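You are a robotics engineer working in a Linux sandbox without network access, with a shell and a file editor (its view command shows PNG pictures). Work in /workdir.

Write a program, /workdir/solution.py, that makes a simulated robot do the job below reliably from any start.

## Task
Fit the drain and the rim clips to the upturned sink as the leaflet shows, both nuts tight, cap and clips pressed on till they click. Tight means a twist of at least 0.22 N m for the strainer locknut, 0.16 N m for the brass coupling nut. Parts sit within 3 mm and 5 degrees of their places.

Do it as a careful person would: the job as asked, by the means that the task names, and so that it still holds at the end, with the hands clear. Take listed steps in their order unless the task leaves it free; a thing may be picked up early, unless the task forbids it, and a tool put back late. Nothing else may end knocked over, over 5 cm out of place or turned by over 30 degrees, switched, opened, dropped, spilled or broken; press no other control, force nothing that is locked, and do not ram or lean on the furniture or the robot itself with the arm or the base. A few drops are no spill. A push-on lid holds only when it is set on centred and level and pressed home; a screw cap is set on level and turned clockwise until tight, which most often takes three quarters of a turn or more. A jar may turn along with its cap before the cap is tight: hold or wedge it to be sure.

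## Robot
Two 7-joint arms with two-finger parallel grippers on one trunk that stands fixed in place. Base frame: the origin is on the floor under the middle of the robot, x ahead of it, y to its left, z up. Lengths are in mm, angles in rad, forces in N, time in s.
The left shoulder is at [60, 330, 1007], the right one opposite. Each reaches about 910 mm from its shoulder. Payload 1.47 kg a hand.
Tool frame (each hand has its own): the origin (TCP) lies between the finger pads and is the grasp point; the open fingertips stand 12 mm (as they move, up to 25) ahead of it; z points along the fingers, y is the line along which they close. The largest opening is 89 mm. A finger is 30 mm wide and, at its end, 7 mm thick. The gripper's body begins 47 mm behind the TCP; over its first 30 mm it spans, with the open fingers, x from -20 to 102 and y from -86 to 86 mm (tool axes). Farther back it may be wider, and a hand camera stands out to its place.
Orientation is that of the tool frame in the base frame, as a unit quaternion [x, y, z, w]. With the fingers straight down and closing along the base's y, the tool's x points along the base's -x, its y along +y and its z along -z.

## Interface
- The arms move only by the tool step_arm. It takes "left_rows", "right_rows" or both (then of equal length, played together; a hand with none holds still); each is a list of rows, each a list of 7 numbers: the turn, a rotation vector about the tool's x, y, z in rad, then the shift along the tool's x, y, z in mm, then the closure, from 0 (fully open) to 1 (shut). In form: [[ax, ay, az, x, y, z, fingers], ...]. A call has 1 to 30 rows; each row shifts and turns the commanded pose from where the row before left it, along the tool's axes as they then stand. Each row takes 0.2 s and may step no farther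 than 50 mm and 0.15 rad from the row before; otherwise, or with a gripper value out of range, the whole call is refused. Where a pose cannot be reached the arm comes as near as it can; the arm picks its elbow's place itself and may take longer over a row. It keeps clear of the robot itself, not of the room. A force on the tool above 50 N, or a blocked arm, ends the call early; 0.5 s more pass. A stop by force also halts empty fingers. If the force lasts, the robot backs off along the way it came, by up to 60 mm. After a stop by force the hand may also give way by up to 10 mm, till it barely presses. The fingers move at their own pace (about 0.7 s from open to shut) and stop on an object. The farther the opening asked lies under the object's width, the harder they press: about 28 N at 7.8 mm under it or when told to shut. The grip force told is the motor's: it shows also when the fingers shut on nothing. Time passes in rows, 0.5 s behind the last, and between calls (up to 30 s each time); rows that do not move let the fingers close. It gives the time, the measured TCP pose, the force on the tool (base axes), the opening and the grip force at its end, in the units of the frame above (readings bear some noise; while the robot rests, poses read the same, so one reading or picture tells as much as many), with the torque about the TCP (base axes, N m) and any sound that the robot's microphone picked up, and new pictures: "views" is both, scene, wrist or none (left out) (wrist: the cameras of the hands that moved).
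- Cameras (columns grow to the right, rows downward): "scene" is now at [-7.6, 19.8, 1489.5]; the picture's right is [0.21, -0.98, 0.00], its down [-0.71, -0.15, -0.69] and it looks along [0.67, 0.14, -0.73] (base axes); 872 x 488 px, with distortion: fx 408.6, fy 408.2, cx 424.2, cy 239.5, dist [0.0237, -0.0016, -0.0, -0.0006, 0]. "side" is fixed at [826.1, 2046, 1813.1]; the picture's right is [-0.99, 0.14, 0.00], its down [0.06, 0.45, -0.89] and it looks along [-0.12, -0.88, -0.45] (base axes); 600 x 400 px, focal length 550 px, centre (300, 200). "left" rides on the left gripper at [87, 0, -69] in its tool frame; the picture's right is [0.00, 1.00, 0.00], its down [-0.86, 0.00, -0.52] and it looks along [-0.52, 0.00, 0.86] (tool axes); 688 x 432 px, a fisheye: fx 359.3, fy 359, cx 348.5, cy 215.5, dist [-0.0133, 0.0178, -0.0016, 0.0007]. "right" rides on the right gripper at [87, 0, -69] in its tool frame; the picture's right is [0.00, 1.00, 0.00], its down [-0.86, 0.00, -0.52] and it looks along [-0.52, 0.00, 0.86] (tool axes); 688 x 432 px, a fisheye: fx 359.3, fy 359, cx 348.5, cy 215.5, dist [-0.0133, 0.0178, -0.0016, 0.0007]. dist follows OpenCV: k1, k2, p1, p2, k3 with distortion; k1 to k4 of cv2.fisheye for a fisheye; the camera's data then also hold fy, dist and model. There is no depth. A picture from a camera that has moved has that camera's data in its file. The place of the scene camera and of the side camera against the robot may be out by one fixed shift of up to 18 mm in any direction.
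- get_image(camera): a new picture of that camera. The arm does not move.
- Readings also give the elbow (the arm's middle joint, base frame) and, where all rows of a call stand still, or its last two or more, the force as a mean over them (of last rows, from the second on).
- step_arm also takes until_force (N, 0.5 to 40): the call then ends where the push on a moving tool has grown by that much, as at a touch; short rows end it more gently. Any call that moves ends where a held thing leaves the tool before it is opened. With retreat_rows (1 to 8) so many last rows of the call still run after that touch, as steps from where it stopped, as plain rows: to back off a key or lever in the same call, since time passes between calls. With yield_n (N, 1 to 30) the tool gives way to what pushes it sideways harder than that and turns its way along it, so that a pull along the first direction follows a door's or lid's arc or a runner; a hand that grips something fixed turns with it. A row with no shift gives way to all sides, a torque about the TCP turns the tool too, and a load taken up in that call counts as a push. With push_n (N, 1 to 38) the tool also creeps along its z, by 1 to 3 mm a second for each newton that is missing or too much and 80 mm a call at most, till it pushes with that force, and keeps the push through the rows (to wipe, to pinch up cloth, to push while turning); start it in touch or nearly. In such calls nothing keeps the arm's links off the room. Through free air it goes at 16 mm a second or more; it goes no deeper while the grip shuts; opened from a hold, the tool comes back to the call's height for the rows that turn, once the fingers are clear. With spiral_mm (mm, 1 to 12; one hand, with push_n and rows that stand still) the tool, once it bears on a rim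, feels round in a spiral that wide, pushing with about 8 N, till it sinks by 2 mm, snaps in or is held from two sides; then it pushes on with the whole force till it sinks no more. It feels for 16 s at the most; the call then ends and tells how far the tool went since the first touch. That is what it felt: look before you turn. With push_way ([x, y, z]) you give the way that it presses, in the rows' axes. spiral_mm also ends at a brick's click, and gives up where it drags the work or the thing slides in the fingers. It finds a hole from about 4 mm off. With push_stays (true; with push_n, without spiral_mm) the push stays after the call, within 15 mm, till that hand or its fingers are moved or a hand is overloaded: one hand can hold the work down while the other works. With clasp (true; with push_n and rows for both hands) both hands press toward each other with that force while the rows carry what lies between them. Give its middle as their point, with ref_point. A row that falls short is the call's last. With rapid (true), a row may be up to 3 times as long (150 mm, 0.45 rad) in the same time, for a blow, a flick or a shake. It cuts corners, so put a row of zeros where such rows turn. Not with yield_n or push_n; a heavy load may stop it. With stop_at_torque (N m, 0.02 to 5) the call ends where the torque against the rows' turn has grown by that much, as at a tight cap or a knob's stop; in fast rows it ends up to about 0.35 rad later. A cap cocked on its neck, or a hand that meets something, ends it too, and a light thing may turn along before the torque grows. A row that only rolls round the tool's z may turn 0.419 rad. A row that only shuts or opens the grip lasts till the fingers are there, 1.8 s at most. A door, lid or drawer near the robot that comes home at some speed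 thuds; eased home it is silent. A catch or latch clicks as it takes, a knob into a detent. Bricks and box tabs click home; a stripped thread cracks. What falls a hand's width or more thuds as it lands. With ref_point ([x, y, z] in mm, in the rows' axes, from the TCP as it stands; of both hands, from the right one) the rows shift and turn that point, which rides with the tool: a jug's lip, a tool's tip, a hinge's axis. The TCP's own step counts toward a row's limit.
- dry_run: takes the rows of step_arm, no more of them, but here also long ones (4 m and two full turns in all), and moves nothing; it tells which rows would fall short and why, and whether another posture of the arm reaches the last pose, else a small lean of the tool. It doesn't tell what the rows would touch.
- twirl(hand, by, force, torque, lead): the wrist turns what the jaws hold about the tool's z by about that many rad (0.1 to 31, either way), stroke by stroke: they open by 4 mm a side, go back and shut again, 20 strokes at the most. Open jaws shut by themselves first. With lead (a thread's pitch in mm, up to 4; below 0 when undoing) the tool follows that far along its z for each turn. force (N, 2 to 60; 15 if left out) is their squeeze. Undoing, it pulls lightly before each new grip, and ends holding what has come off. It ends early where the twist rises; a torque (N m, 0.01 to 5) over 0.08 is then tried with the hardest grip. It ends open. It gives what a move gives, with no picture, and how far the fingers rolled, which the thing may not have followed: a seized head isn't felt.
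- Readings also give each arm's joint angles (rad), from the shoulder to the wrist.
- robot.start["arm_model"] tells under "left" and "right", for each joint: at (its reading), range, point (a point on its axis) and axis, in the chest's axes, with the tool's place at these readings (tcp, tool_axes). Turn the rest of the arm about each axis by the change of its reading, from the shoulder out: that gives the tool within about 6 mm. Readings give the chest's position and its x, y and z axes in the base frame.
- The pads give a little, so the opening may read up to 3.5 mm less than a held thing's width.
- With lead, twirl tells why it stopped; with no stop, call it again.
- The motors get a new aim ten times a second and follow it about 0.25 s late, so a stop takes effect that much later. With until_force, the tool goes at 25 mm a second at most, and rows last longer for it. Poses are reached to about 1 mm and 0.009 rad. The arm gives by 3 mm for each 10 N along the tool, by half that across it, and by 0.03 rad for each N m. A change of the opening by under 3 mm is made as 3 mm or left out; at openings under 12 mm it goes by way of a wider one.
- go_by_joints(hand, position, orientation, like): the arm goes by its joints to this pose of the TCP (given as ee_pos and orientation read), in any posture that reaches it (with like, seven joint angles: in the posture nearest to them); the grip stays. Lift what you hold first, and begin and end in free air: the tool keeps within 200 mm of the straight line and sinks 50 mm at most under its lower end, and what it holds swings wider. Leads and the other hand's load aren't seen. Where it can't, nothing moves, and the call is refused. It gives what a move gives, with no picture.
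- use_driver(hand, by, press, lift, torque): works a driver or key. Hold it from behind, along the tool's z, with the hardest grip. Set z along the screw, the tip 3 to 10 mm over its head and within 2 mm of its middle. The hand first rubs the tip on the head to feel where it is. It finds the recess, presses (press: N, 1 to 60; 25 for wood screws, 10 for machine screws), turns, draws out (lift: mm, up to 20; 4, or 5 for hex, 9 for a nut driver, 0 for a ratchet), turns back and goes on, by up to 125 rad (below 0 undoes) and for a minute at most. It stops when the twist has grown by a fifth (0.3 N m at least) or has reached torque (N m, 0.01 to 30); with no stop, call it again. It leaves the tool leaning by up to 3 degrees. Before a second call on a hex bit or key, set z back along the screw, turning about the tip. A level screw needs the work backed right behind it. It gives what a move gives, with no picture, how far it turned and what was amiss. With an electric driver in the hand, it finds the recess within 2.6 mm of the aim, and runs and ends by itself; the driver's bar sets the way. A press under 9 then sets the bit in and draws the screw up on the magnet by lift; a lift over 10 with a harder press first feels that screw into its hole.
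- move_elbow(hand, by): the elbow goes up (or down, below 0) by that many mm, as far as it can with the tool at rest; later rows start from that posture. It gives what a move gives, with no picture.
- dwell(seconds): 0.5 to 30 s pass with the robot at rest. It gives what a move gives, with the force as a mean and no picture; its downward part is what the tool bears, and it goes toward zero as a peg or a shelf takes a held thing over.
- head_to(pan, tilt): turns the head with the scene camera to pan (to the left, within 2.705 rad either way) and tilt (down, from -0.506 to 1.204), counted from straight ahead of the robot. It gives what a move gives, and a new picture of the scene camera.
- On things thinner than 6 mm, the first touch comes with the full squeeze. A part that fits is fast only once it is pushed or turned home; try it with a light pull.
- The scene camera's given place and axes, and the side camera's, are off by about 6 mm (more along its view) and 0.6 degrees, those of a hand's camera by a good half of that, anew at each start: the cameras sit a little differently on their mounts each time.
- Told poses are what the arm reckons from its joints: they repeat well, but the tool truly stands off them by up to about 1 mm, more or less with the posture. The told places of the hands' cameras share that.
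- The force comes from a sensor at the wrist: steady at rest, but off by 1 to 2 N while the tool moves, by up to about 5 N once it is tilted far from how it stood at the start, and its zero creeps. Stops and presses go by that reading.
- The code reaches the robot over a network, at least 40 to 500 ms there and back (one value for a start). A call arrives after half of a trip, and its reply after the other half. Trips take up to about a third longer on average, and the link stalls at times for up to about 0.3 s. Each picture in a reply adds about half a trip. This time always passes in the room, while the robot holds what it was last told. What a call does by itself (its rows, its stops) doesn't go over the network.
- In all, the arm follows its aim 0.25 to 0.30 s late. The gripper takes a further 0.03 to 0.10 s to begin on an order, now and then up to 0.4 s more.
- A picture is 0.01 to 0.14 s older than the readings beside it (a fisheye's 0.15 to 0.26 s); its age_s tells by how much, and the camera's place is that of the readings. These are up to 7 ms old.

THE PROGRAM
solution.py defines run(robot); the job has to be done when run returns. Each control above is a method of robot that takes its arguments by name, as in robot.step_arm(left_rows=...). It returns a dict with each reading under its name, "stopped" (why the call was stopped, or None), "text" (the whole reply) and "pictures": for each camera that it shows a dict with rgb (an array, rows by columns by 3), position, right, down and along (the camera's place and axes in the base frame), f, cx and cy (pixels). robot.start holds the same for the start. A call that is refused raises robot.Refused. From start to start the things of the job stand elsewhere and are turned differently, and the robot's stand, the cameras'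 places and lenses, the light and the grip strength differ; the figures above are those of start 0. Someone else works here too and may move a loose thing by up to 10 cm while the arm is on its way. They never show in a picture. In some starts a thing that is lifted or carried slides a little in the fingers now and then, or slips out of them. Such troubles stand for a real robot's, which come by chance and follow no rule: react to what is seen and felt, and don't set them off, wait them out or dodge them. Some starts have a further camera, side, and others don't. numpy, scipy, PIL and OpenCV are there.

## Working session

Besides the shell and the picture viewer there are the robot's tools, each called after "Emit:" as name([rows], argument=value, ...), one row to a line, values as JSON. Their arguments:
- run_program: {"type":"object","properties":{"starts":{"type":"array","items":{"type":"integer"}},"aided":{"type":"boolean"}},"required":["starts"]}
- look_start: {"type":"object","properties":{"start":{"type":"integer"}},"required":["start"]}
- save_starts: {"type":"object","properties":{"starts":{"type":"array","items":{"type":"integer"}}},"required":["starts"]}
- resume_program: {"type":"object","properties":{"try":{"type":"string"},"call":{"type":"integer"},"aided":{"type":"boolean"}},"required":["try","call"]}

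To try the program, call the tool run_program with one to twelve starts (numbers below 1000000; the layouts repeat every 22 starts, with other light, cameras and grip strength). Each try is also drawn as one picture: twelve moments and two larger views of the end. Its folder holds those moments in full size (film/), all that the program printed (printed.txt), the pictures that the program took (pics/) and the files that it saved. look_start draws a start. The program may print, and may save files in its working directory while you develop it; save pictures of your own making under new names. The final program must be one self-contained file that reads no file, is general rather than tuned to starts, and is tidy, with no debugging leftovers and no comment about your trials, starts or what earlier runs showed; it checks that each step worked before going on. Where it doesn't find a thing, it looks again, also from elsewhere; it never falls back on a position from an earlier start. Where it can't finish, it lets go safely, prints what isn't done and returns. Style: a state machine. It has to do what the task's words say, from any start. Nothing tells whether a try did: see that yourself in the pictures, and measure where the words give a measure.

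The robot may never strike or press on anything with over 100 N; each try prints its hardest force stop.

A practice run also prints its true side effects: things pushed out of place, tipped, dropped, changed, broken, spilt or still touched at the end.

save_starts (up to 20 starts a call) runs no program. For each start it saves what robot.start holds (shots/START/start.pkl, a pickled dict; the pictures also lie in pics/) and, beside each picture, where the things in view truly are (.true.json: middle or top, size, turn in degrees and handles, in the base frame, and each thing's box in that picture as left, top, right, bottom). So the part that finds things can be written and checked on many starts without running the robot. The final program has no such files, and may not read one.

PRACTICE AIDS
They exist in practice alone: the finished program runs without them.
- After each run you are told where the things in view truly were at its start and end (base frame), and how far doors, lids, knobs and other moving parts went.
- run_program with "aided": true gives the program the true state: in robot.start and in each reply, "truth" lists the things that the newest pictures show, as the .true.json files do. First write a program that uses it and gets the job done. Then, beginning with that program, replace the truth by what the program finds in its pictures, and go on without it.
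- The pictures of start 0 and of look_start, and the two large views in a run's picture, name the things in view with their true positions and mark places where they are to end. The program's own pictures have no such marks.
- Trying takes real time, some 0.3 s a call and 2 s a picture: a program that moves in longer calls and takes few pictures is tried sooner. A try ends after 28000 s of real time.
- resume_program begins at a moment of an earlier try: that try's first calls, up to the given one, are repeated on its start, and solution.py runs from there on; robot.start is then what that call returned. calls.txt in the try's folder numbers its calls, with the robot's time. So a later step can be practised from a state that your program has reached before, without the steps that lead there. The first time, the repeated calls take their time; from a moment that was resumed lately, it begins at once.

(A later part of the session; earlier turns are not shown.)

```bash
cd /workdir && cat src/s5.py; cat dev/hooks.py dev/mk.sh
```

```text
# ---------------------------------------------------------------- the job

MOST_SETBACKS = 8    # for one part
RIM_TAPS = [r * np.array([np.cos(a), np.sin(a), 0]) for r, count in ((0, 1), (0.9, 6), (1.8, 8))
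            for a in np.arange(count) * 2 * np.pi / count]
TAB_TAPS = [by * Y for by in (0, 0.7, -0.7, 1.4, -1.4, 2.1, -2.1)]


@dataclass(eq=False)
class Step:
    """One part to be fitted."""
    kind: Kind
    hand: str
    home: np.ndarray      # its pose in the sink's frame
    fast: bool = False    # whether it has been felt or heard to be fast
    setbacks: int = 0
    searches: int = 0


class Job:
    """The state machine. A state is a method that does its part and returns the next state."""

    def __init__(self, robot):
        self.robot = robot
        self.arms = {hand: Arm(robot, hand) for hand in ("left", "right")}
        self.steps = [Step(kind, kind.hand, pose(kind.home * Z)) for kind in DRAIN_PARTS]
        self.steps += [Step(CLIP, "left" if tab[1] > 0 else "right", pose(tab)) for tab in TABS]
        self.scene = Scene(pose([710, 130, BOARD_TOP]))
        self.arm = self.arms["left"]    # the arm at work
        self.part = None                # the loose part that it is after
        self.hold = None                # how it will grip that
        self.staging = None             # the pose to which it moves that first, if any
        self.clicks = 0                 # how many clicks were heard before this step

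    @property
    def step(self):
        return self.steps[0]

    @property
    def place(self):
        return self.scene.sink @ self.step.home

    def run(self):
        state = self.locate
        while state:
            try:
                state = state()
            except (Trouble, self.robot.Refused) as trouble:
                state = self.after(trouble, state)

    def after(self, trouble, state):
        """The state that follows a setback."""
        print(f"{self.step.kind.name if self.steps else 'end'}, {state.__name__}: {trouble}")
        if state == self.finish:
            return self.report
        if state == self.give_up or not self.steps:
            return self.finish
        self.step.setbacks += 1
        if self.step.setbacks > MOST_SETBACKS:
            return self.give_up
        return self.locate if state == self.locate else self.recover

    # ---- moving about

    def parking(self, arm):
        place = apply(self.scene.board, [-200, 430 * arm.side, 270])
        return pose(place, tool_axes(arm.bearing(place), 30 * DEG))

    def go(self, arm, goal):
        if not arm.follow(Relief(self.scene).route(arm, goal)):
            raise Trouble(arm.stopped)
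        if arm.is_wound_up() and not arm.held and goal[2, 3] > BOARD_TOP + 240:
            arm.swing_to(goal)
        if length((goal - arm.at)[:3, 3]) > 8:
            raise Trouble("the arm fell short")

    def park(self, arm):
        if not arm.parked:
            self.go(arm, self.parking(arm))
            arm.parked = True

    def take_turn(self, hand):
        """Gets the other arm out of the way."""
        for arm in self.arms.values():
            if arm.hand != hand:
                self.arm = arm
                self.park(arm)
        self.arm = self.arms[hand]
        return self.arm

    def clear(self, tool):
        """A pose, raised as far as the gripper needs."""
        rise = Relief(self.scene).lift(tool, self.arm.gap, WIDEST * (1 - self.arm.closure))
        return shifted(tool, max(rise + 1, 0) * Z)

    def stance(self, kind, grip):
        """The tool pose in which the arm at work holds a part, in a grip, at the step's place."""
        seat = best_seat(self.arm, Relief(self.scene), kind, grip.tool, self.place)
        if seat is None:
            raise Trouble("the hand cannot get to its place")
        return seat @ grip.tool

    # ---- finding things

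    def locate(self):
        """Finds the sink, and with it the board."""
        left, right = self.arms.values()
        right.swing_to(self.parking(right))
        for across in (0, 200, -150):
            left.swing_to(outlook(apply(self.scene.board, across * Y), 0, 31 * DEG, 380))
            sink = find_sink([left.look()])
            if sink is not None:
                self.scene, right.parked = Scene(sink), True
                return self.begin
        raise Trouble("the sink is not in sight")

    def begin(self):
        """Starts on the next part."""
        self.clicks = sum(arm.clicks for arm in self.arms.values())
        if not self.steps:
            return self.finish
        return self.plan if self.scene.loose and not self.arms[self.step.hand].parked else self.search

    def outlooks(self):
        """Where to look for a part, the likeliest places first: (hand, target, tilt, distance)."""
        side = self.arms[self.step.hand].side
        spots = [(-10, 270, 31, 380), (-50, 350, 15, 340), (-10, 0, 31, 400), (-150, 160, 10, 340),
                 (120, 250, 45, 380), (-10, -270, 31, 380), (-150, -160, 10, 340), (120, -250, 45, 380),
                 (-20, 540, 31, 380), (-20, -540, 31, 380)]
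        return [("left" if y * side >= 0 else "right", apply(self.scene.board, [x, y * side, 0]), tilt, distance)
                for x, y, tilt, distance in spots]

    def search(self):
        """Looks over the bench, from one place after another, until the part is seen."""
        step, outlooks = self.step, self.outlooks()
        if step.searches >= 2 * len(outlooks):
            return self.give_up
        hand, target, tilt, distance = outlooks[step.searches % len(outlooks)]
        step.searches += 1
        arm = self.take_turn(hand)
        arm.open_to(WIDEST)
        self.go(arm, outlook(target, 0, tilt * DEG, distance))
        view, astray = arm.look(), step.setbacks > 0 or step.searches > 1
        kinds = [kind for kind in DRAIN_PARTS + [CLIP] if any(s.kind is kind for s in self.steps)]
        self.scene.survey(view, [k for k in kinds if k.hand in (hand, "")], self.scene.sites(hand), False)
        if astray:
            self.scene.survey(view, [step.kind], self.scene.sites(), True)
        if self.candidates():
            return self.plan
        return self.inspect if step.searches % len(outlooks) == 3 else self.search

    def candidates(self):
        """The loose parts that could serve for this step. Clips stay on their side while they can."""
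        parts = [part for part in self.scene.loose if part.kind is self.step.kind]
        if self.step.kind is not CLIP:
            return sorted(parts, key=lambda part: -part.score)[:1]
        side = self.arms[self.step.hand].side
        near = [part for part in parts if apply(inverse(self.scene.board), part.middle)[1] * side > 0]
        return near or (parts if self.step.searches > 5 else [])

    # ---- fetching

    def choose(self, parts):
        """Settles on one of some parts and on a hold, or on moving it to where one can be had."""
        fitter = self.arms[self.step.hand]
        reliefs = {part: Relief(self.scene, part) for part in parts}
        holds = {part: best_hold(fitter, reliefs[part], fitting_grips(part.kind), part.at) for part in parts}
        for part in sorted(parts, key=lambda p: (p.tries, holds[p].cost if holds[p] else np.inf)):
            carriers = sorted(self.arms.values(), key=lambda arm: arm is not fitter)
            way = (fitter, holds[part], None) if holds[part] else plan_shift(
                self.scene, reliefs[part], part, carriers, fitter)
            if way:
                arm, self.hold, self.staging = way
                self.part = part
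                return self.take_turn(arm.hand)
        return None

    def plan(self):
        parts = self.candidates()
        if not parts:
            return self.search
        if self.choose(parts):
            return self.approach
        self.part = min(parts, key=lambda part: part.tries)
        arm = self.take_turn(self.step.hand)
        arm.open_to(WIDEST)
        self.go(arm, self.clear(outlook(self.part.middle, arm.bearing(self.part.middle), 35 * DEG, 230)))
        self.study()
        if self.choose([self.part]):
            return self.approach
        self.part.tries += 1
        raise Trouble("there is no way to get hold of it")

    def study(self):
        """Takes a close look at the part that the arm is after."""
        seen = self.scene.study(self.arm.look(), self.part)
        if seen is None:
            self.scene.loose.remove(self.part)
            raise Trouble("it is not where it was seen")
        self.part.at, self.part.score = seen.at, seen.score

    def approach(self):
        """Brings the open fingers before the part, and looks again till it lies as expected."""
        for _ in range(4):
            arm, tool = self.arm, self.part.at @ self.hold.grip.tool
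            arm.open_to(self.hold.opening)
            self.go(arm, approach_to(tool))
            self.study()
            if not self.choose([self.part]):
                break
            change = inverse(tool) @ self.part.at @ self.hold.grip.tool
            if self.arm is arm and length(change[:3, 3]) < 12 and length(turn_of(change)) < 25 * DEG:
                return self.grasp
        self.part.tries += 1
        raise Trouble("its pose is not clear")

    def grasp(self):
        arm, part, grip = self.arm, self.part, self.hold.grip
        tool = part.at @ grip.tool
        arm.open_to(self.hold.opening)
        arm.move(approach_to(tool))
        arm.bring(np.zeros(3), approach_to(tool)[:3, 3])
        try:
            if arm.feel(shifted(tool, (arm.aim - approach_to(tool))[:3, 3]), 5) > 3:
                raise Trouble("something is in the way of the fingers")
            arm.shut(grip.width)
        except Trouble:
            arm.let_go(self.hold.opening)
            arm.move(approach_to(arm.at), 10)
            raise
        self.scene.loose.remove(part)
        short = apply(inverse(tool), arm.at[:3, 3]) * [1, 0, 1]
        arm.held, arm.width = Part(part.kind, shifted(inverse(grip.tool), -short)), grip.width
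        return self.carry if self.staging is None else self.set_down

    def set_down(self):
        """Puts the held part where it can be gripped anew, or else back where it was."""
        arm, part = self.arm, self.part
        if self.staging is None:
            part.tries += 1
        else:
            part.at = self.staging
        tool = part.at @ inverse(arm.held.at)
        self.go(arm, shifted(tool, 20 * Z))
        arm.feel(shifted(tool, -3 * Z), 3)
        arm.let_go(arm.width + 10)
        self.scene.loose.append(part)
        arm.move(approach_to(arm.at), 12)
        return self.plan

    # ---- setting on

    def hover(self):
        """The tool pose that holds the part upright just over its place, or None."""
        kind, tool = self.step.kind, inverse(self.arm.held.at)
        seat = best_seat(self.arm, Relief(self.scene), kind, tool, self.place)
        return None if seat is None else shifted(seat @ tool, (kind.entry - kind.home + 4) * Z)

    def take_aim(self, doubt):
        """Measures the part in the hand and its place in one picture. Returns how far they were off."""
        arm, step, view = self.arm, self.step, self.arm.look()
        before = view.tool @ arm.held.at
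        seen = find_in_hand(view, step.kind, before)
        if seen is None:
            raise Trouble("it cannot be made out in the fingers")
        arm.held.at = inverse(view.tool) @ seen.at
        if not self.scene.sight(view, step.kind, step.home, doubt, [(step.kind.shape, seen.at)]) and doubt > 1:
            raise Trouble("its place cannot be made out")
        return np.linalg.norm(apply(seen.at, step.kind.skin) - apply(before, step.kind.skin), axis=1).max()

    def carry(self):
        """Takes the part to where the camera sees both it and its place."""
        hover = self.hover()
        if hover is None:
            return self.set_down
        ahead = turn(tool_angles(hover)[0] * Z) @ X
        self.go(self.arm, self.clear(shifted(hover, 12 * Z - self.step.kind.stand_off * ahead)))
        self.take_aim(3)
        return self.align

    def align(self):
        """Holds the part just over its place, and makes sure that it has not slid meanwhile."""
        for _ in range(4):
            hover = self.hover()
            if hover is None:
                return self.set_down
            self.arm.move(hover)
            if self.take_aim(0.6) < 2.5:
                self.arm.move(self.hover())
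                return self.insert
        raise Trouble("it keeps sliding in the fingers")

    def insert(self):
        """Lowers the part. Where it comes to bear too high, tries again a little to the side."""
        arm, kind = self.arm, self.step.kind
        foot, centre = arm.held.at[:3, 3], self.place[:3, 3] - kind.home * Z
        sag = apply(arm.aim, foot)[2] - apply(arm.aim @ arm.held.at, kind.skin)[:, 2].min()
        centre[2] += 0 if kind.is_round else sag
        level, spot, ends = kind.entry + 3, centre, []
        taps = RIM_TAPS if kind.is_round else TAB_TAPS
        while kind is not GASKET and len(ends) < len(taps):
            offset = self.scene.sink[:3, :3] @ taps[len(ends)]
            arm.bring(foot, spot + offset + level * Z)
            arm.feel(shifted(arm.aim, (kind.home - level - 2) * Z), 3.5)
            if kind is TAILPIECE:
                arm.press(19, apply(arm.at, foot)[2] - self.place[2, 3] - 1)
            end = apply(arm.at, foot)[2] - centre[2]
            if end < kind.deep or (kind is WASHER and ends and end < max(ends) - 1.8):
                return self.release
            if ends and end < min(ends) - 6:
                spot, ends = spot + offset, []
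            ends.append(end)
            level = end + 2.5
            arm.shift((level - apply(arm.aim, foot)[2] + centre[2]) * Z)
        if kind is GASKET:
            arm.bring(foot, centre + kind.deep * Z)
            return self.release
        raise Trouble("it does not go on")

    def release(self):
        arm = self.arm
        arm.move(arm.at)
        arm.let_go(arm.width + 12)
        arm.move(approach_to(arm.at) if self.step.kind is not GASKET else shifted(arm.at, 15 * Z), 12)
        return self.inspect

    # ---- fastening

    def inspect(self):
        """Looks at the part on its place, and decides what is left to do about it."""
        step, kind = self.step, self.step.kind
        arm = self.take_turn("left" if kind is BRASS_NUT else step.hand)
        arm.open_to(WIDEST)
        grip = fitting_grips(FIBRE if kind is GASKET else kind)[0]
        self.go(arm, self.clear(approach_to(self.stance(kind, grip))))
        part = self.scene.on_place(arm.look(), kind, step.home)
        if part is None:
            step.fast = False
            return self.search
        offset = (part.at - self.place)[:3, 3]
        if slant(part.at) > 10 * DEG or length(offset[:2]) > 4 or (kind is WASHER and offset[2] > 2.2):
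            self.scene.loose.append(part)
            raise Trouble("it sits askew")
        if kind is WASHER or (kind in (FIBRE, TAILPIECE) and offset[2] < 1.8):
            step.fast = True
        if kind in (CAP, CLIP) and sum(arm.clicks for arm in self.arms.values()) > self.clicks:
            step.fast = True
        if step.fast:
            step.fast = False
            if offset[2] > 3.5:
                raise Trouble("it is not home")
            print(f"{kind.name} fitted")
            self.scene.fitted.append(Part(kind, self.steps.pop(0).home))
            return self.begin
        self.part = part
        return {GASKET: self.press_ring, FIBRE: self.press_ring, LOCKNUT: self.wind_locknut,
                BRASS_NUT: self.wind_nut}.get(kind, self.press_home)

    def press_ring(self):
        """Pushes a ring down the drain with a fingertip on either side."""
        arm, kind, gap = self.arm, self.step.kind, 52.5
        heading = arm.bearing(self.place[:3, 3]) + self.step.setbacks % 2 * 90 * DEG
        tips, top = tip_of(gap) * Z, self.place[:3, 3] + kind.height * Z
        tool = pose(top + tips, tool_axes(heading, 0))
        over = shifted(tool, (DRAIN_TOP - kind.home) * Z)
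        arm.open_to(gap)
        arm.move(over)
        arm.bring(tips, apply(over, tips))
        arm.feel(shifted(arm.aim, (tool - over)[:3, 3] - 3 * Z))
        for force, opening in ((15, gap), (26, gap - 1.5), (38, gap - 3)):
            arm.open_to(opening)
            arm.push(force, -Z)
            left = arm.at[2, 3] - tip_of(arm.gap) - top[2]
            if left < 1.2:
                break
        arm.let_go(70)
        arm.move(over)
        self.step.fast = abs(left) < 2
        if not self.step.fast:
            raise Trouble("it does not go down")
        return self.inspect

    def wind_locknut(self):
        arm, width = self.arm, 2 * LOCKNUT.radius
        home = pose(self.place[:3, 3] + (tip_of(width) + 3) * Z, tool_axes(arm.bearing(self.place[:3, 3]), 0))
        tool = shifted(home, max(self.part.at[2, 3] - self.place[2, 3], 0) * Z)
        arm.open_to(width + 14)
        arm.move(approach_to(tool))
        arm.bring(np.zeros(3), approach_to(tool)[:3, 3])
        arm.feel(shifted(tool, (arm.aim - approach_to(tool))[:3, 3]))
        arm.shut(width)
        while not self.step.fast and arm.at[2, 3] > home[2, 3] - 2.5:
            left = (arm.at[2, 3] - home[2, 3] + 3) * np.pi
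            arm.read(self.robot.twirl(hand=arm.hand, by=min(max(left, 5), 31), force=20, torque=0.3, lead=2),
                     restart=True)
            if arm.stopped:
                arm.shut(width)
                arm.follow([turned(arm.aim, -0.05 * row * Z, arm.aim[:3, 3]) for row in range(1, 13)],
                           stop_at_torque=0.33)
                self.step.fast = "torque" in (arm.stopped or "")
                break
        arm.move(arm.at)
        arm.let_go(width + 14)
        arm.move(approach_to(arm.at))
        if not self.step.fast:
            raise Trouble("it is not tight yet")
        return self.inspect

    def wind_nut(self):
        """Turns the coupling nut from the side, stroke by stroke, as the tailpiece stands over it."""
        arm, width, centre = self.arm, 2 * BRASS_NUT.radius, 13 * Z
        axis = np.append(self.part.at[:2, 3], self.place[2, 3] + 11.5)
        bearing, height = arm.bearing(axis), max(self.part.at[2, 3] - self.place[2, 3], 0)

        def at(twist, height):
            return pose(axis + height * Z, tool_axes(bearing + twist, 60 * DEG)) @ pose(-centre)

        def sweep(twist, height, pace, **options):
            ends = [[arm.twist(arm.aim @ pose(centre)), apply(arm.aim, centre)[2] - axis[2]], [twist, height]]
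            count = int(abs(twist - ends[0][0]) / pace) + 2
            arm.follow([at(*station) for station in np.linspace(*ends, count)[1:]], centre, **options)
        arm.open_to(width + 14)
        self.go(arm, approach_to(at(0, height)))
        if arm.feel(at(0, height)) > 3:
            raise Trouble("something is in the way of the fingers")
        stops = 0
        for _ in range(18):
            first, last = (20 * DEG, -25 * DEG) if stops else (72 * DEG, -73 * DEG)
            sweep(first, height, 0.36, rapid=True)
            arm.shut(width)
            sweep(last, max(height - (first - last) / np.pi, 0), 0.05 if stops else 0.14, stop_at_torque=0.33)
            stops = stops + 1 if "torque" in (arm.stopped or "") else 0
            height = apply(arm.at, centre)[2] - axis[2]
            arm.let_go(width + 14)
            if stops == 2:
                break
        sweep(0, height, 0.14)
        arm.move(approach_to(arm.aim))
        self.step.fast = stops == 2
        if not self.step.fast:
            raise Trouble("it is not tight yet")
        return self.inspect

    def press_home(self):
        """Presses on the top of the tailpiece, the cap or a clip with the fingertips."""
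        arm, kind, part = self.arm, self.step.kind, self.part
        gap, top = 27 if kind.is_round else 0, apply(part.at, kind.height * Z)
        self.scene.fitted.append(Part(kind, inverse(self.scene.sink) @ part.at))
        try:
            tool = best_press(arm, Relief(self.scene), top, gap)
            if tool is None:
                raise Trouble("the hand cannot get at it")
            arm.open_to(gap)
            self.go(arm, shifted(tool, 10 * Z))
        finally:
            self.scene.fitted.pop()
        edge, clicks = apply(inverse(tool), top), arm.clicks
        arm.bring(edge, top + 8 * Z)
        arm.feel(shifted(arm.aim, -16 * Z), 3)
        left = apply(arm.at, edge)[2] - self.place[2, 3] - kind.height
        way = arm.press(26, left - 0.5 if kind is TAILPIECE else left + 3)
        if arm.clicks == clicks and (kind is not TAILPIECE or
                                     apply(arm.at, edge)[2] > self.place[2, 3] + kind.height + 1):
            arm.push(38, way)
        left = apply(arm.at, edge)[2] - self.place[2, 3] - kind.height
        arm.move(shifted(tool, 15 * Z), 10)
        self.step.fast = left < 1.5 if kind is TAILPIECE else arm.clicks > clicks
        if not self.step.fast:
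            raise Trouble("it does not go home")
        return self.inspect

    # ---- setbacks and the end

    def recover(self):
        """Lets things settle, then goes on from what the hand still holds."""
        arm = self.arm
        arm.aim = arm.at
        arm.wait(5)
        if arm.held:
            return self.carry if self.staging is None and self.step.setbacks % 3 else self.set_down
        arm.let_go(min(arm.gap + 12, WIDEST))
        self.step.searches = 0
        if self.candidates():
            return self.plan
        return self.inspect if length((arm.at - self.place)[:2, 3]) < 70 else self.search

    def give_up(self):
        if self.arm.held:
            self.staging = None
            self.set_down()
        return self.finish

    def finish(self):
        for arm in self.arms.values():
            if not arm.parked:
                arm.let_go(min(arm.gap + 12, WIDEST))
            self.park(arm)
        return self.report

    def report(self):
        names = [step.kind.name for step in self.steps]
        print("Not done: " + ", ".join(names) if names else "All parts are fitted.")


def run(robot):
    Job(robot).run()


# ================= development hooks
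import pickle as _pk, time as _tm, traceback as _tb
np.set_printoptions(precision=1, suppress=True, linewidth=220)
_LOOKS, _JOB = [], []
_NAMES = {'gasket': GASKET, 'fiber': FIBRE, 'locknut': LOCKNUT, 'washer': WASHER, 'chrome': TAILPIECE, 'brass': BRASS_NUT, 'cap': CAP, 'clip': CLIP}
def _kind(o):
    return next((v for k, v in _NAMES.items() if k in o['name']), None)
def _ang(T): return '%d/%d/%d' % tuple(np.round(tool_angles(T) / DEG))
def _err(part):
    t = [o for o in (_LOOKS[-1]['truth'] or []) if _kind(o) is part.kind] if _LOOKS else []
    if not t: return ''
    o = min(t, key=lambda o: length(o['centre'] - part.middle))
    return 'err %s tilt %s' % (part.middle - o['centre'], o.get('tilt'))
def _say(part): return 'None' if part is None else '%s %s sl %.0f sc %.2f %s' % (part.kind.name, part.middle, slant(part.at) / DEG, part.score, _err(part))
def _wrap(owner, name, after):
    old = getattr(owner, name)
    def new(*a, **k):
        r = old(*a, **k); after(r, *a, **k); return r
    new.__name__ = name; setattr(owner, name, new)
def _looked(view, arm):
    J = _JOB[0]
    _LOOKS.append(dict(n=len(_LOOKS), hand=arm.hand, tool=view.tool, gap=view.gap, mount=arm.mount, state=J.state_name, time=arm.reply['time_s'],
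        pic={**view.picture, 'rgb': cv2.imencode('.jpg', view.picture['rgb'], [cv2.IMWRITE_JPEG_QUALITY, 97])[1]}, truth=arm.reply.get('truth'),
        sink=J.scene.sink, board=J.scene.board, fitted=[(p.kind.name, p.at) for p in J.scene.fitted], loose=[(p.kind.name, p.at) for p in J.scene.loose],
        held=arm.held and arm.held.at, kind=J.step.kind.name, home=J.step.home, part=J.part and J.part.at))
    print('   look', len(_LOOKS) - 1, arm.hand[0], arm.at[:3, 3], _ang(arm.at))
_wrap(Arm, 'look', _looked)
_wrap(Scene, 'study', lambda r, *a: print('   study', _say(r)))
_wrap(Scene, 'on_place', lambda r, *a: print('   on_place', _say(r)))
_wrap(Scene, 'survey', lambda r, s, *a: print('   survey', '; '.join('%s %s %.2f' % (p.kind.name[:6], p.middle[:2], p.score) for p in s.loose)))
_wrap(Scene, 'sight', lambda r, s, *a: print('   sight', r, s.sink[:3, 3], '%.1f' % (turn_of(s.sink)[2] / DEG), [o['centre'] for o in (_LOOKS[-1]['truth'] or []) if 'bar sink' in o['name']]))
_wrap(Arm, 'feel', lambda r, a, *b: print('   feel left %.1f' % r, a.at[:3, 3], 'f', a.force, 'part' if a.held else '', apply(a.at, a.held.at[:3, 3]) - [0, 0, 752] if a.held else ''))
_wrap(Arm, 'shut', lambda r, a, w: print('   shut', w, a.gap) if _JOB[0].state_name != 'wind_nut' else None)
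_wrap(Arm, 'push', lambda r, a, f, w: print('   push', f, unit(w) * 10, a.at[:3, 3], 'f', a.force, 'gap', a.gap, 'clicks', a.clicks))
_wrap(Arm, 'press', lambda r, a, f, d: print('   press', f, '%.1f' % d, r, a.at[:3, 3], 'clicks', a.clicks))
_old_fih = find_in_hand
def find_in_hand(view, kind, expected):
    r = _old_fih(view, kind, expected)
    if r is not None:
        ch = inverse(view.tool) @ r.at @ inverse(expected) @ view.tool
        print('   in hand', _say(r), 'slid', (r.middle - apply(expected, kind.middle)) @ view.tool[:3, :3], turn_of(ch) / DEG)
    return r
_old_read = Arm.read
def _read(self, reply, restart=False):
    heard = [l for l in reply['text'].splitlines() if l.startswith('heard')]
    st = reply.get('stopped')
    if heard or (st and 'as much as was asked' not in st): print('   >', reply['time_s'], heard or '', (st or '')[:150])
    _old_read(self, reply, restart)
Arm.read = _read
def _run(self):
    _JOB.append(self); state = self.first if hasattr(self, 'first') else self.locate
    try:
        while state:
            self.state_name = state.__name__
            print('%.0f %s' % (max(a.reply['time_s'] for a in self.arms.values()), state.__name__),
                  *((self.arm.hand, _ang(self.part.at @ self.hold.grip.tool), 'w', self.hold.grip.width, 'c %.1f' % self.hold.cost, 'stage' if self.staging is not None else '') if state == self.approach else ()))
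            try:
                state = state()
            except (Trouble, self.robot.Refused) as trouble:
                print('!!', end=' '); state = self.after(trouble, state)
    except Exception:
        print(_tb.format_exc()[-900:])
    finally:
        _pk.dump(_LOOKS, open('looks.pkl', 'wb'))
        print('\n' + ' ' * 1500 + '\nEND', max(a.reply['time_s'] for a in self.arms.values()), 'left:', [s.kind.name for s in self.steps])
Job.run = _run
#!/bin/sh
cd /workdir; cat src/s[0-9].py "$@" > solution.py; python3 -m py_compile solution.py && wc -l solution.py
```

```bash
cd /workdir && cat src/s2.py src/s3.py
```

```text
# ---------------------------------------------------------------- pictures

# Ranges of brightness, red over green and green over blue: logarithms, against the wood's.
COLOURS = {"black": ((-9, -0.55), (-0.4, 0.15), (-0.6, 0.15)),
           "red": ((-0.9, 0.4), (0.25, 9), (-0.3, 0.5)),
           "orange": ((-0.8, 0.8), (0.18, 9), (0.0, 9)),
           "brass": ((-1.0, 0.9), (-0.13, 0.18), (0.12, 9)),
           "steel": ((-0.8, 9), (-0.35, -0.08), (-0.6, -0.15)),
           "slate": ((-1.0, 0.15), (-0.35, -0.08), (-0.6, -0.15)),
           "dim": ((-9, -0.25), (-0.4, 0.3), (-0.6, 0.5))}
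SOFTNESS = (0.15, 0.06, 0.08)
BINS = 8    # edge directions told apart


class View:
    """One picture of a hand's fisheye camera, with the place it was taken from."""

    def __init__(self, picture, tool, gap, mount):
        self.picture, self.tool, self.gap = picture, tool, gap
        self.image = picture["rgb"].astype(np.float32)
        self.size = np.array(self.image.shape[1::-1])
        self.focal = np.array([picture["f"], picture.get("fy", picture["f"])])
        self.centre = np.array([picture["cx"], picture["cy"]])
        self.gripper = (Shape(finger_boxes(gap - 1) + finger_boxes(gap + 2) + link_boxes(gap)), tool)
        self.maps = {}
        self.set_mount(mount)

    def set_mount(self, mount):
        self.eye = apply(self.tool, CAMERA_PLACE + mount[:3])
        self.axes = self.tool[:3, :3] @ turn(mount[3:]) @ CAMERA_AXES

    def bend(self, angle):
        k, square = self.picture["dist"], angle ** 2
        return 1 + square * (k[0] + square * (k[1] + square * (k[2] + square * k[3])))

    def project(self, points):
        local = (points - self.eye) @ self.axes
        radius = np.hypot(local[..., 0], local[..., 1]) + 1e-9
        angle = np.minimum(np.arctan2(radius, local[..., 2]), 1.5)
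        return local[..., :2] * (angle * self.bend(angle) / radius)[..., None] * self.focal + self.centre

    def ray(self, pixel):
        offset = (pixel - self.centre) / self.focal
        angle = length(offset)
        for _ in range(4):
            angle = length(offset) / self.bend(angle)
        return self.axes @ np.append(unit(offset) * np.sin(angle), np.cos(angle))

    def sees(self, points, things):
        pixels = self.project(points)
        seen = ((pixels > 6) & (pixels < self.size - 7)).all(-1)
        for shape, at in [self.gripper, *things]:
            back = inverse(at)
            seen &= ~shape.hides(apply(back, self.eye), apply(back, points))
        return seen

    def outline(self, shape, at, others=()):
        """The points of a shape's outline that are in sight, and their tangents."""
        rows = shape.outline(apply(inverse(at), self.eye))
        points, tangents = apply(at, rows[:, :3]), rows[:, 3:] @ at[:3, :3].T
        seen = self.sees(points, [(shape, at), *others])
        seen &= np.linalg.norm(np.cross(tangents, unit(points - self.eye)), axis=1) > 0.3
        return points[seen], tangents[seen]

    def patches(self, shape, at, others=()):
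        """For each colour, the points that face the camera and should show it."""
        eye = apply(inverse(at), self.eye)
        for name, points in shape.colours.items():
            points = apply(at, points[shape.distance(points + unit(eye - points)) > 0.35])
            yield name, points[self.sees(points, [(shape, at), *others])]

    def normals(self, points, tangents):
        pixels = self.project(points)
        along = unit(self.project(points + 0.1 * tangents) - pixels)
        return pixels, along @ np.array([[0, -1], [1, 0]])

    def edges_near(self, points, tangents, width, rising=False):
        """The nearest clear edge across each point: its pixel, the normal and its contrast."""
        pixels, normals = self.normals(points, tangents)
        steps = np.arange(-width - 2, width + 2.01, 0.5)
        across = pixels[:, None] + steps[:, None] * normals[:, None]
        profile = 0
        for along in (-1, 0, 1):
            at = (across + along * normals[:, None, ::-1] * [-1, 1]).astype(np.float32)
            profile = profile + cv2.remap(self.image, at[..., 0], at[..., 1], cv2.INTER_LINEAR) / 3
        slope = 2 * gaussian_filter1d(profile, 1.4, axis=1, order=1)
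        slope = slope.mean(2) if rising else np.sqrt((slope ** 2).mean(2))
        before, here, after = slope[:, 3:-5], slope[:, 4:-4], slope[:, 5:-3]
        peaks = here * (here >= before) * (here >= after)
        best = np.arange(len(points)), (peaks * np.exp(-0.5 * (steps[4:-4] / width) ** 2)).argmax(1)
        curve = np.minimum(before[best] - 2 * here[best] + after[best], -1e-6)
        offset = steps[4 + best[1]] + 0.25 * np.clip((before[best] - after[best]) / curve, -2, 2)
        contrast = peaks[best] / np.sqrt(profile.mean(2)[best[0], best[1] + 4] + 12)
        return pixels + offset[:, None] * normals, normals, np.clip(contrast / 0.45 - 0.25, 0, 1)

    def colour(self, name):
        """For each pixel, how well it fits a colour."""
        if "tones" not in self.maps:
            red, green, blue = np.log(cv2.GaussianBlur(self.image, (0, 0), 0.8) + 12).transpose(2, 0, 1)
            tones = np.stack([(red + green + blue) / 3, red - green, green - blue], -1)
            warm = tones[(tones[..., 1] + tones[..., 2] > 0.3) & (tones[..., 0] > 4)]
            self.maps["tones"] = tones - (np.median(warm, 0) if len(warm) else [4.7, 0.2, 0.25])
        if name not in self.maps:
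            low, high = np.transpose(COLOURS[name])
            inside = np.minimum(self.maps["tones"] - low, high - self.maps["tones"]) / SOFTNESS
            self.maps[name] = np.clip(0.5 + 0.5 * inside, 0, 1).min(-1).astype(np.float32)
        return self.maps[name]

    def layers(self, scale):
        """Edge strength by direction, then the colours, in a picture shrunk by scale."""
        if scale not in self.maps:
            def shrink(image):
                return cv2.GaussianBlur(image, (0, 0), 0.6 * scale)[::scale, ::scale]
            down, right = np.gradient(np.log(shrink(self.image) + 25), axis=(0, 1))
            slopes = [np.sqrt(((right * np.cos(a) + down * np.sin(a)) ** 2).mean(2))
                      for a in np.arange(BINS) * np.pi / BINS]
            lines = [np.maximum(slopes[i] - slopes[i - BINS // 2], 0) for i in range(BINS)]
            lines = [cv2.GaussianBlur((s ** 2 / (s ** 2 + 0.04 ** 2)).astype(np.float32), (0, 0), 0.6)
                     for s in lines]
            self.maps[scale] = np.stack(lines + [shrink(self.colour(name)) for name in COLOURS])
        return self.maps[scale]

    def slide(self, shape, at, reach, others=(), normal=Z, scale=None):
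        """Moves a shape in a plane, by up to reach, to where it fits best: (score, pose)."""
        points, tangents = self.outline(shape, at, others)
        if len(points) < 12:
            return 0.0, at
        middle = points.mean(0)
        zoom = self.focal[0] / length(middle - self.eye)
        scale = scale or int(np.clip(round(zoom), 1, 3))
        half = int(np.ceil(reach * zoom / scale))
        if (scale, half) not in self.maps:
            padded = np.pad(self.layers(scale), ((0, 0), (half, half), (half, half)))
            self.maps[scale, half] = sliding_window_view(padded, (2 * half + 1,) * 2, (1, 2))
        windows = self.maps[scale, half]

        def total(layer, pixels):
            columns, rows = np.round(pixels / scale).astype(int).T
            return windows[layer, rows, columns].sum(0)
        pixels, normals = self.normals(points, tangents)
        bins = np.round(np.arctan2(normals[:, 1], normals[:, 0]) * BINS / np.pi).astype(int) % BINS
        score = total(bins, pixels) / (len(pixels) + 6)
        patches = [(BINS + list(COLOURS).index(name), self.project(spots))
                   for name, spots in self.patches(shape, at, others) if len(spots)]
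        if patches:
            score *= 0.3 + 0.7 * sum(total(*p) for p in patches) / sum(len(p[1]) for p in patches)
        row, column = np.unravel_index(score.argmax(), score.shape)
        ray = self.ray(self.project(middle) + scale * np.array([column - half, row - half]))
        target = self.eye + ray * ((middle - self.eye) @ normal) / (ray @ normal)
        return float(score.max()), shifted(at, target - middle)

    def support(self, shape, at, others=()):
        """How much of a shape's outline, and of its colour, the picture bears out."""
        points, tangents = self.outline(shape, at, others)
        if len(points) < 8:
            return 0.0, 0.0
        found, _, contrast = self.edges_near(points, tangents, 2.5)
        miss = np.linalg.norm(found - self.project(points), axis=1)
        slack = 0.9 + 0.25 * self.focal[0] / length(points.mean(0) - self.eye)
        tints = [self.colour(name)[tuple(np.round(self.project(spots)).astype(int).T[::-1])]
                 for name, spots in self.patches(shape, at, others) if len(spots)]
        return (float((contrast * np.exp(-0.5 * (miss / slack) ** 2)).sum() / (len(points) + 4)),
                float(np.concatenate(tints).mean()) if tints else 1.0)

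    def score(self, shape, at, others=()):
        edges, colour = self.support(shape, at, others)
        return edges * (0.3 + 0.7 * colour)


def descend(misses, state, spread, weights, scale):
    """Robust Gauss-Newton steps on a state that is expected near zero, within spread."""
    for _ in range(3):
        miss = misses(state)
        slopes = np.stack([(misses(state + 1e-3 * step) - miss) / 1e-3 for step in np.diag(spread)], 1)
        weighted = slopes.T * (weights / (1 + (miss / scale) ** 2))
        state = state - spread * np.linalg.solve(weighted @ slopes + np.eye(len(state)),
                                                 weighted @ miss + state / spread)
    return state


def find_mount(view):
    """How the camera sits on the hand, from where it sees the open fingers."""
    rows = finger_outline(view.gap)
    points, tangents = apply(view.tool, rows[:, :3]), rows[:, 3:] @ view.tool[:3, :3].T
    mount, spread = np.zeros(6), np.array([10, 10, 10, 0.008, 0.008, 0.008])
    for width in (26, 20, 12, 6, 3, 2):
        view.set_mount(mount)
        found, normals, contrast = view.edges_near(points, tangents, width, rising=True)

        def misses(state):
            view.set_mount(state)
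            return ((view.project(points) - found) * normals).sum(1)
        mount = descend(misses, mount, spread, 6 * contrast, max(0.5, width / 5))
    return mount


def refine(views, shape, start, spread, others=(), prior=None, pivot=None, axes=np.eye(3),
           rest=None, widths=(4, 3, 2, 2)):
    """Fits a shape's pose to the edges in some views.

    spread tells how far it may be from prior (or from start): along axes, in mm, and about
    them, in degrees. rest gives a pose's height over what carries it, which should be nil.
    """
    prior = start if prior is None else prior
    pivot = prior[:3, 3] if pivot is None else pivot
    spread = np.multiply(spread, [1, 1, 1, DEG, DEG, DEG])
    change = start @ inverse(prior)
    state = np.concatenate([(apply(change, pivot) - pivot) @ axes, turn_of(change) @ axes])

    def placed(state):
        return shifted(turned(prior, axes @ state[3:], pivot), axes @ state[:3])
    for width in widths:
        at, matches = placed(state), []
        for view in views:
            points, tangents = view.outline(shape, at, others)
            if len(points):
                matches.append((view, apply(inverse(at), points), *view.edges_near(points, tangents, width)))
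        if not matches:
            break

        def misses(state):
            at = placed(state)
            return np.concatenate([((view.project(apply(at, local)) - found) * normals).sum(1)
                                   for view, local, found, normals, _ in matches]
                                  + [[0.1 * rest(at) if rest else 0.0]])
        weights = np.concatenate([0.5 * match[-1] for match in matches] + [[600.0]])
        state = descend(misses, state, spread, weights, width / 3)
    return placed(state)


# ---------------------------------------------------------------- what is where

FOUND = 0.36    # the least score at which a fitted shape counts as seen
SURE = 0.55     # and where the edges of the sink could pass for it


@dataclass(eq=False)
class Part:
    kind: Kind
    at: np.ndarray
    score: float = 1.0
    tries: int = 0    # how often it had to be put back

    @property
    def middle(self):
        return apply(self.at, self.kind.middle)


def find_sink(views):
    """The sink's pose, wherever it stands on the bench, or None."""
    guesses = [view.slide(SINK, pose([x, y, BOARD_TOP], turn(yaw * DEG * Z)), 30, scale=2)
               for view, x, y, yaw in product(views, range(620, 830, 50), range(-150, 400, 50),
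                                              range(-9, 10, 3))]
    guesses.sort(key=lambda guess: -guess[0])
    fits = [refine(views, SINK, at, [9, 9, 0.01, 0.01, 0.01, 2], widths=(6, 4, 3, 2))
            for _, at in guesses[:8]]
    scores = [np.mean([view.score(SINK, at) for view in views]) for at in fits]
    return fits[np.argmax(scores)] if max(scores) > FOUND else None


class Scene:
    """The board, the sink with what has been fitted to it, and the loose parts."""

    def __init__(self, sink):
        self.board, self.sink = sink, sink
        self.fitted = []    # parts, with their poses in the sink's frame
        self.loose = []

    def assembly(self):
        return [(SINK, self.sink)] + [(p.kind.shape, self.sink @ p.at) for p in self.fitted]

    def ground(self, points):
        """The least and the greatest height of whatever may carry a part at these points."""
        local = np.clip(apply(inverse(self.board), points)[:, :2], GRID[0, 0], GRID[-1, -1])
        return GROUND[tuple(np.round(local - GRID[0, 0]).astype(int).T)].T

    def height_over_ground(self, kind, at):
        points = apply(at, kind.skin)
        most, least = (points[:, 2] - self.ground(points)).min(1)
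        return np.clip(0, least, most)

    def settled(self, kind, place, axes):
        at = pose(place - axes @ kind.middle, axes)
        return shifted(at, -self.height_over_ground(kind, at) * Z)

    def leans(self, kind, place):
        """The turns by which a part may lie off the level, where the ground has steps."""
        around = np.concatenate([circle(share * kind.reach, 0, 3)[:, :3] for share in (0.5, 1, 1.3)])
        if np.ptp(self.ground(place + around)) < 2:
            return []
        return [angle * DEG * way for angle in (14, 28) for way in circle(1, 0, 1)[:, :3]]

    def sites(self, hand=None):
        """Places to search: on one hand's side of the sink or, with none, everywhere."""
        across = np.arange(165, 560, 30)
        rows = {"left": across, "right": -across}.get(hand, np.arange(-600, 601, 30))
        return apply(self.board, [(x, y, 0) for x in range(-180, 215, 30) for y in rows])

    def spot(self, view, kind, sites, tipped=True):
        """The likeliest poses of a part near some sites, best first."""
        guesses, others = [], self.assembly()
        tint = cv2.blur(view.colour(next(iter(kind.shape.colours))), (15, 15))
        tint = cv2.dilate(tint, np.ones((41, 41), np.uint8))
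        tops = sites * [1, 1, 0] + (self.ground(sites)[0] + kind.height / 2)[:, None] * Z
        for site in tops[view.sees(tops + Z * kind.height / 2, [])]:
            if tint[tuple(view.project(site).astype(int)[::-1])] > 0.12:
                fits = [view.slide(kind.shape, self.settled(kind, site, axes), 20)
                        for axes in ways_to_lie(kind, tipped)]
                guesses += sorted(fits, key=lambda fit: -fit[0])[:2]
        guesses.sort(key=lambda guess: -guess[0])
        parts = [self.fit(view, kind, at, others) for score, at in guesses[:16] if score > 0.15]
        return distinct(parts, 18)

    def fit(self, view, kind, at, others, lean=0.3):
        """Fits a resting part to a view, letting it lean by some degrees."""
        for _ in range(2):
            ray = unit(apply(at, kind.middle) - view.eye)
            at = shifted(at, -ray * np.clip(self.height_over_ground(kind, at), -15, 15) / ray[2])
        at = view.slide(kind.shape, at, 4, others)[1]
        at = refine([view], kind.shape, at, [4, 4, 4, lean, lean, 8], others, pivot=apply(at, kind.middle),
                    rest=lambda at: self.height_over_ground(kind, at))
        return Part(kind, at, view.score(kind.shape, at, others))

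    def study(self, view, part):
        """The pose of a part in a close view, however it lies, or None if it isn't there."""
        kind, place = part.kind, part.middle
        others = self.assembly() + [(p.kind.shape, p.at) for p in self.loose if p is not part]

        def best_of(leans, freedom):
            fits = [view.slide(kind.shape, self.settled(kind, place, turn(lean) @ axes), 12, others)
                    for lean, axes in product(leans, ways_to_lie(kind))]
            fits.sort(key=lambda fit: -fit[0])
            return [self.fit(view, kind, at, others, freedom) for _, at in fits[:10]]

        def evidence(found):
            edges = len(view.outline(kind.shape, found.at, others)[0])
            return (found.score - 0.05 * (found in leaning) - 0.2) * np.sqrt(edges)
        leaning = best_of(self.leans(kind, place), 8)
        best = max(best_of([0 * Z], 0.3) + leaning, key=evidence)
        return Part(kind, kind.spun_like(best.at, part.at), best.score) if best.score > FOUND else None

    def survey(self, view, kinds, sites, tipped):
        """Renews the list of loose parts, as far as a view shows them."""
        others = self.assembly()
        self.loose = [p for p in self.loose if not view.sees(p.middle[None], others)[0]
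                      or view.score(p.kind.shape, p.at, others) > 0.6 * FOUND]
        for kind in kinds:
            for part in self.spot(view, kind, sites, tipped)[:4 if kind is CLIP else 1]:
                rivals = [p for p in self.loose if overlap(p, part)]
                if part.score > FOUND and all(outdoes(part, p) for p in rivals):
                    self.loose = [p for p in self.loose if p not in rivals] + [part]

    def sight(self, view, kind, home, doubt, others=()):
        """Corrects the sink's pose, known within doubt, by what a part goes onto. Tells if that is seen."""
        shape, pivot = landmark(kind, home[:3, 3]), apply(self.sink, home[:3, 3])
        before, at = self.sink, self.sink
        if doubt > 1.5:
            at = view.slide(shape, at, 2 * doubt, [*self.assembly(), *others], scale=1)[1]
        for widths in ((3, 2), (2, 2)):
            self.sink = at
            at = refine([view], shape, at, [doubt, doubt, 0.5, 0.01, 0.01, 0.01 if kind.is_round else 0.5],
                        [*self.assembly(), *others], before, pivot, widths=widths)
        seen = view.score(shape, at, [*self.assembly(), *others]) > FOUND
        self.sink = shifted(at, (before[2, 3] - at[2, 3]) * Z) if seen else before
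        if doubt > 1.5 and not self.fitted:
            self.board = self.sink
        return seen

    def on_place(self, view, kind, home):
        """A part that sits on its place, however far down and however askew, or None."""
        others, place = self.assembly(), self.sink @ home
        upright = [shifted(place, rise * Z) for rise in spaced(0, kind.entry - kind.home, 2)]
        askew = [shifted(turned(place, tilt * DEG * way, apply(place, kind.middle)), rise * Z)
                 for rise in spaced(0, kind.entry - kind.home + 6, 5)
                 for way in circle(1, 0, 0.8)[:, :3] for tilt in (14, 28)]
        for guesses, reach, spread in ((upright, 2.5, [1, 1, 4, 3, 3, 2]), (askew, 9, [5, 5, 4, 8, 8, 5])):
            fits = [(*view.slide(kind.shape, at, reach, others), at) for at in guesses]
            fits.sort(key=lambda fit: -fit[0])
            poses = [refine([view], kind.shape, start, spread, others, prior, apply(prior, kind.middle))
                     for _, start, prior in fits[:5]]
            best = max((Part(kind, at, view.score(kind.shape, at, others)) for at in poses),
                       key=lambda part: part.score)
            if best.score > SURE:
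                return best
        return None


def overlap(part, other):
    return any(a.kind.shape.distance(apply(inverse(a.at) @ b.at, b.kind.skin)).min() < -0.5
               or length((a.middle - b.middle)[:2]) < 15 for a, b in ((part, other), (other, part)))


def outdoes(part, rival):
    """Of two fits in one place, a ring or a tube counts for more than a clip, whose edges are few."""
    return part.kind is rival.kind or (part.score + 0.2 * part.kind.is_round
                                       > rival.score + 0.2 * rival.kind.is_round)


def ways_to_lie(kind, tipped=True):
    """The orientations in which a part can rest on level ground."""
    headings = [turn(yaw * DEG * Z) for yaw in range(0, 360, 15)]
    if not kind.is_round:
        return headings[:12] + [h @ turn(90 * DEG * axis) for h in headings for axis in (X, Y)]
    return [h @ turn(angle * DEG * X) for angle in (kind.rests if tipped else (0,))
            for h in (headings if angle == 90 else headings[:1])]


def distinct(parts, apart):
    """The best of those parts that claim the same place, best first."""
    kept = []
    for part in sorted(parts, key=lambda part: -part.score):
        if all(length((part.middle - other.middle)[:2]) > apart for other in kept):
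            kept.append(part)
    return kept


def find_in_hand(view, kind, expected):
    """The pose of a held part, which may have slid or swung between the pads, or None."""
    axes, pads = view.tool[:3, :3], view.tool[:3, 3] + 10 * view.tool[:3, 2]
    sight = unit(apply(expected, kind.middle) - view.eye)

    def fit(start, spread):
        at = refine([view], kind.shape, start, spread, prior=expected, pivot=pads, axes=axes)
        return Part(kind, at, view.score(kind.shape, at))
    firm = fit(view.slide(kind.shape, expected, 2.5, normal=Z, scale=1)[1], [1, 1, 1, 0.5, 0.5, 0.5])
    guesses = [view.slide(kind.shape, shifted(turned(expected, swing * DEG * axes[:, 1], pads), depth * sight),
                          12, normal=sight, scale=2)
               for swing, depth in product(range(-24, 25, 4), range(-9, 13, 3))]
    guesses.sort(key=lambda guess: -guess[0])
    slid = max((fit(at, [8, 1.5, 8, 1.5, 12, 1.5]) for _, at in guesses[:4]), key=lambda part: part.score)
    best = slid if slid.score > firm.score + 0.04 else firm
    return best if best.score > FOUND else None
```

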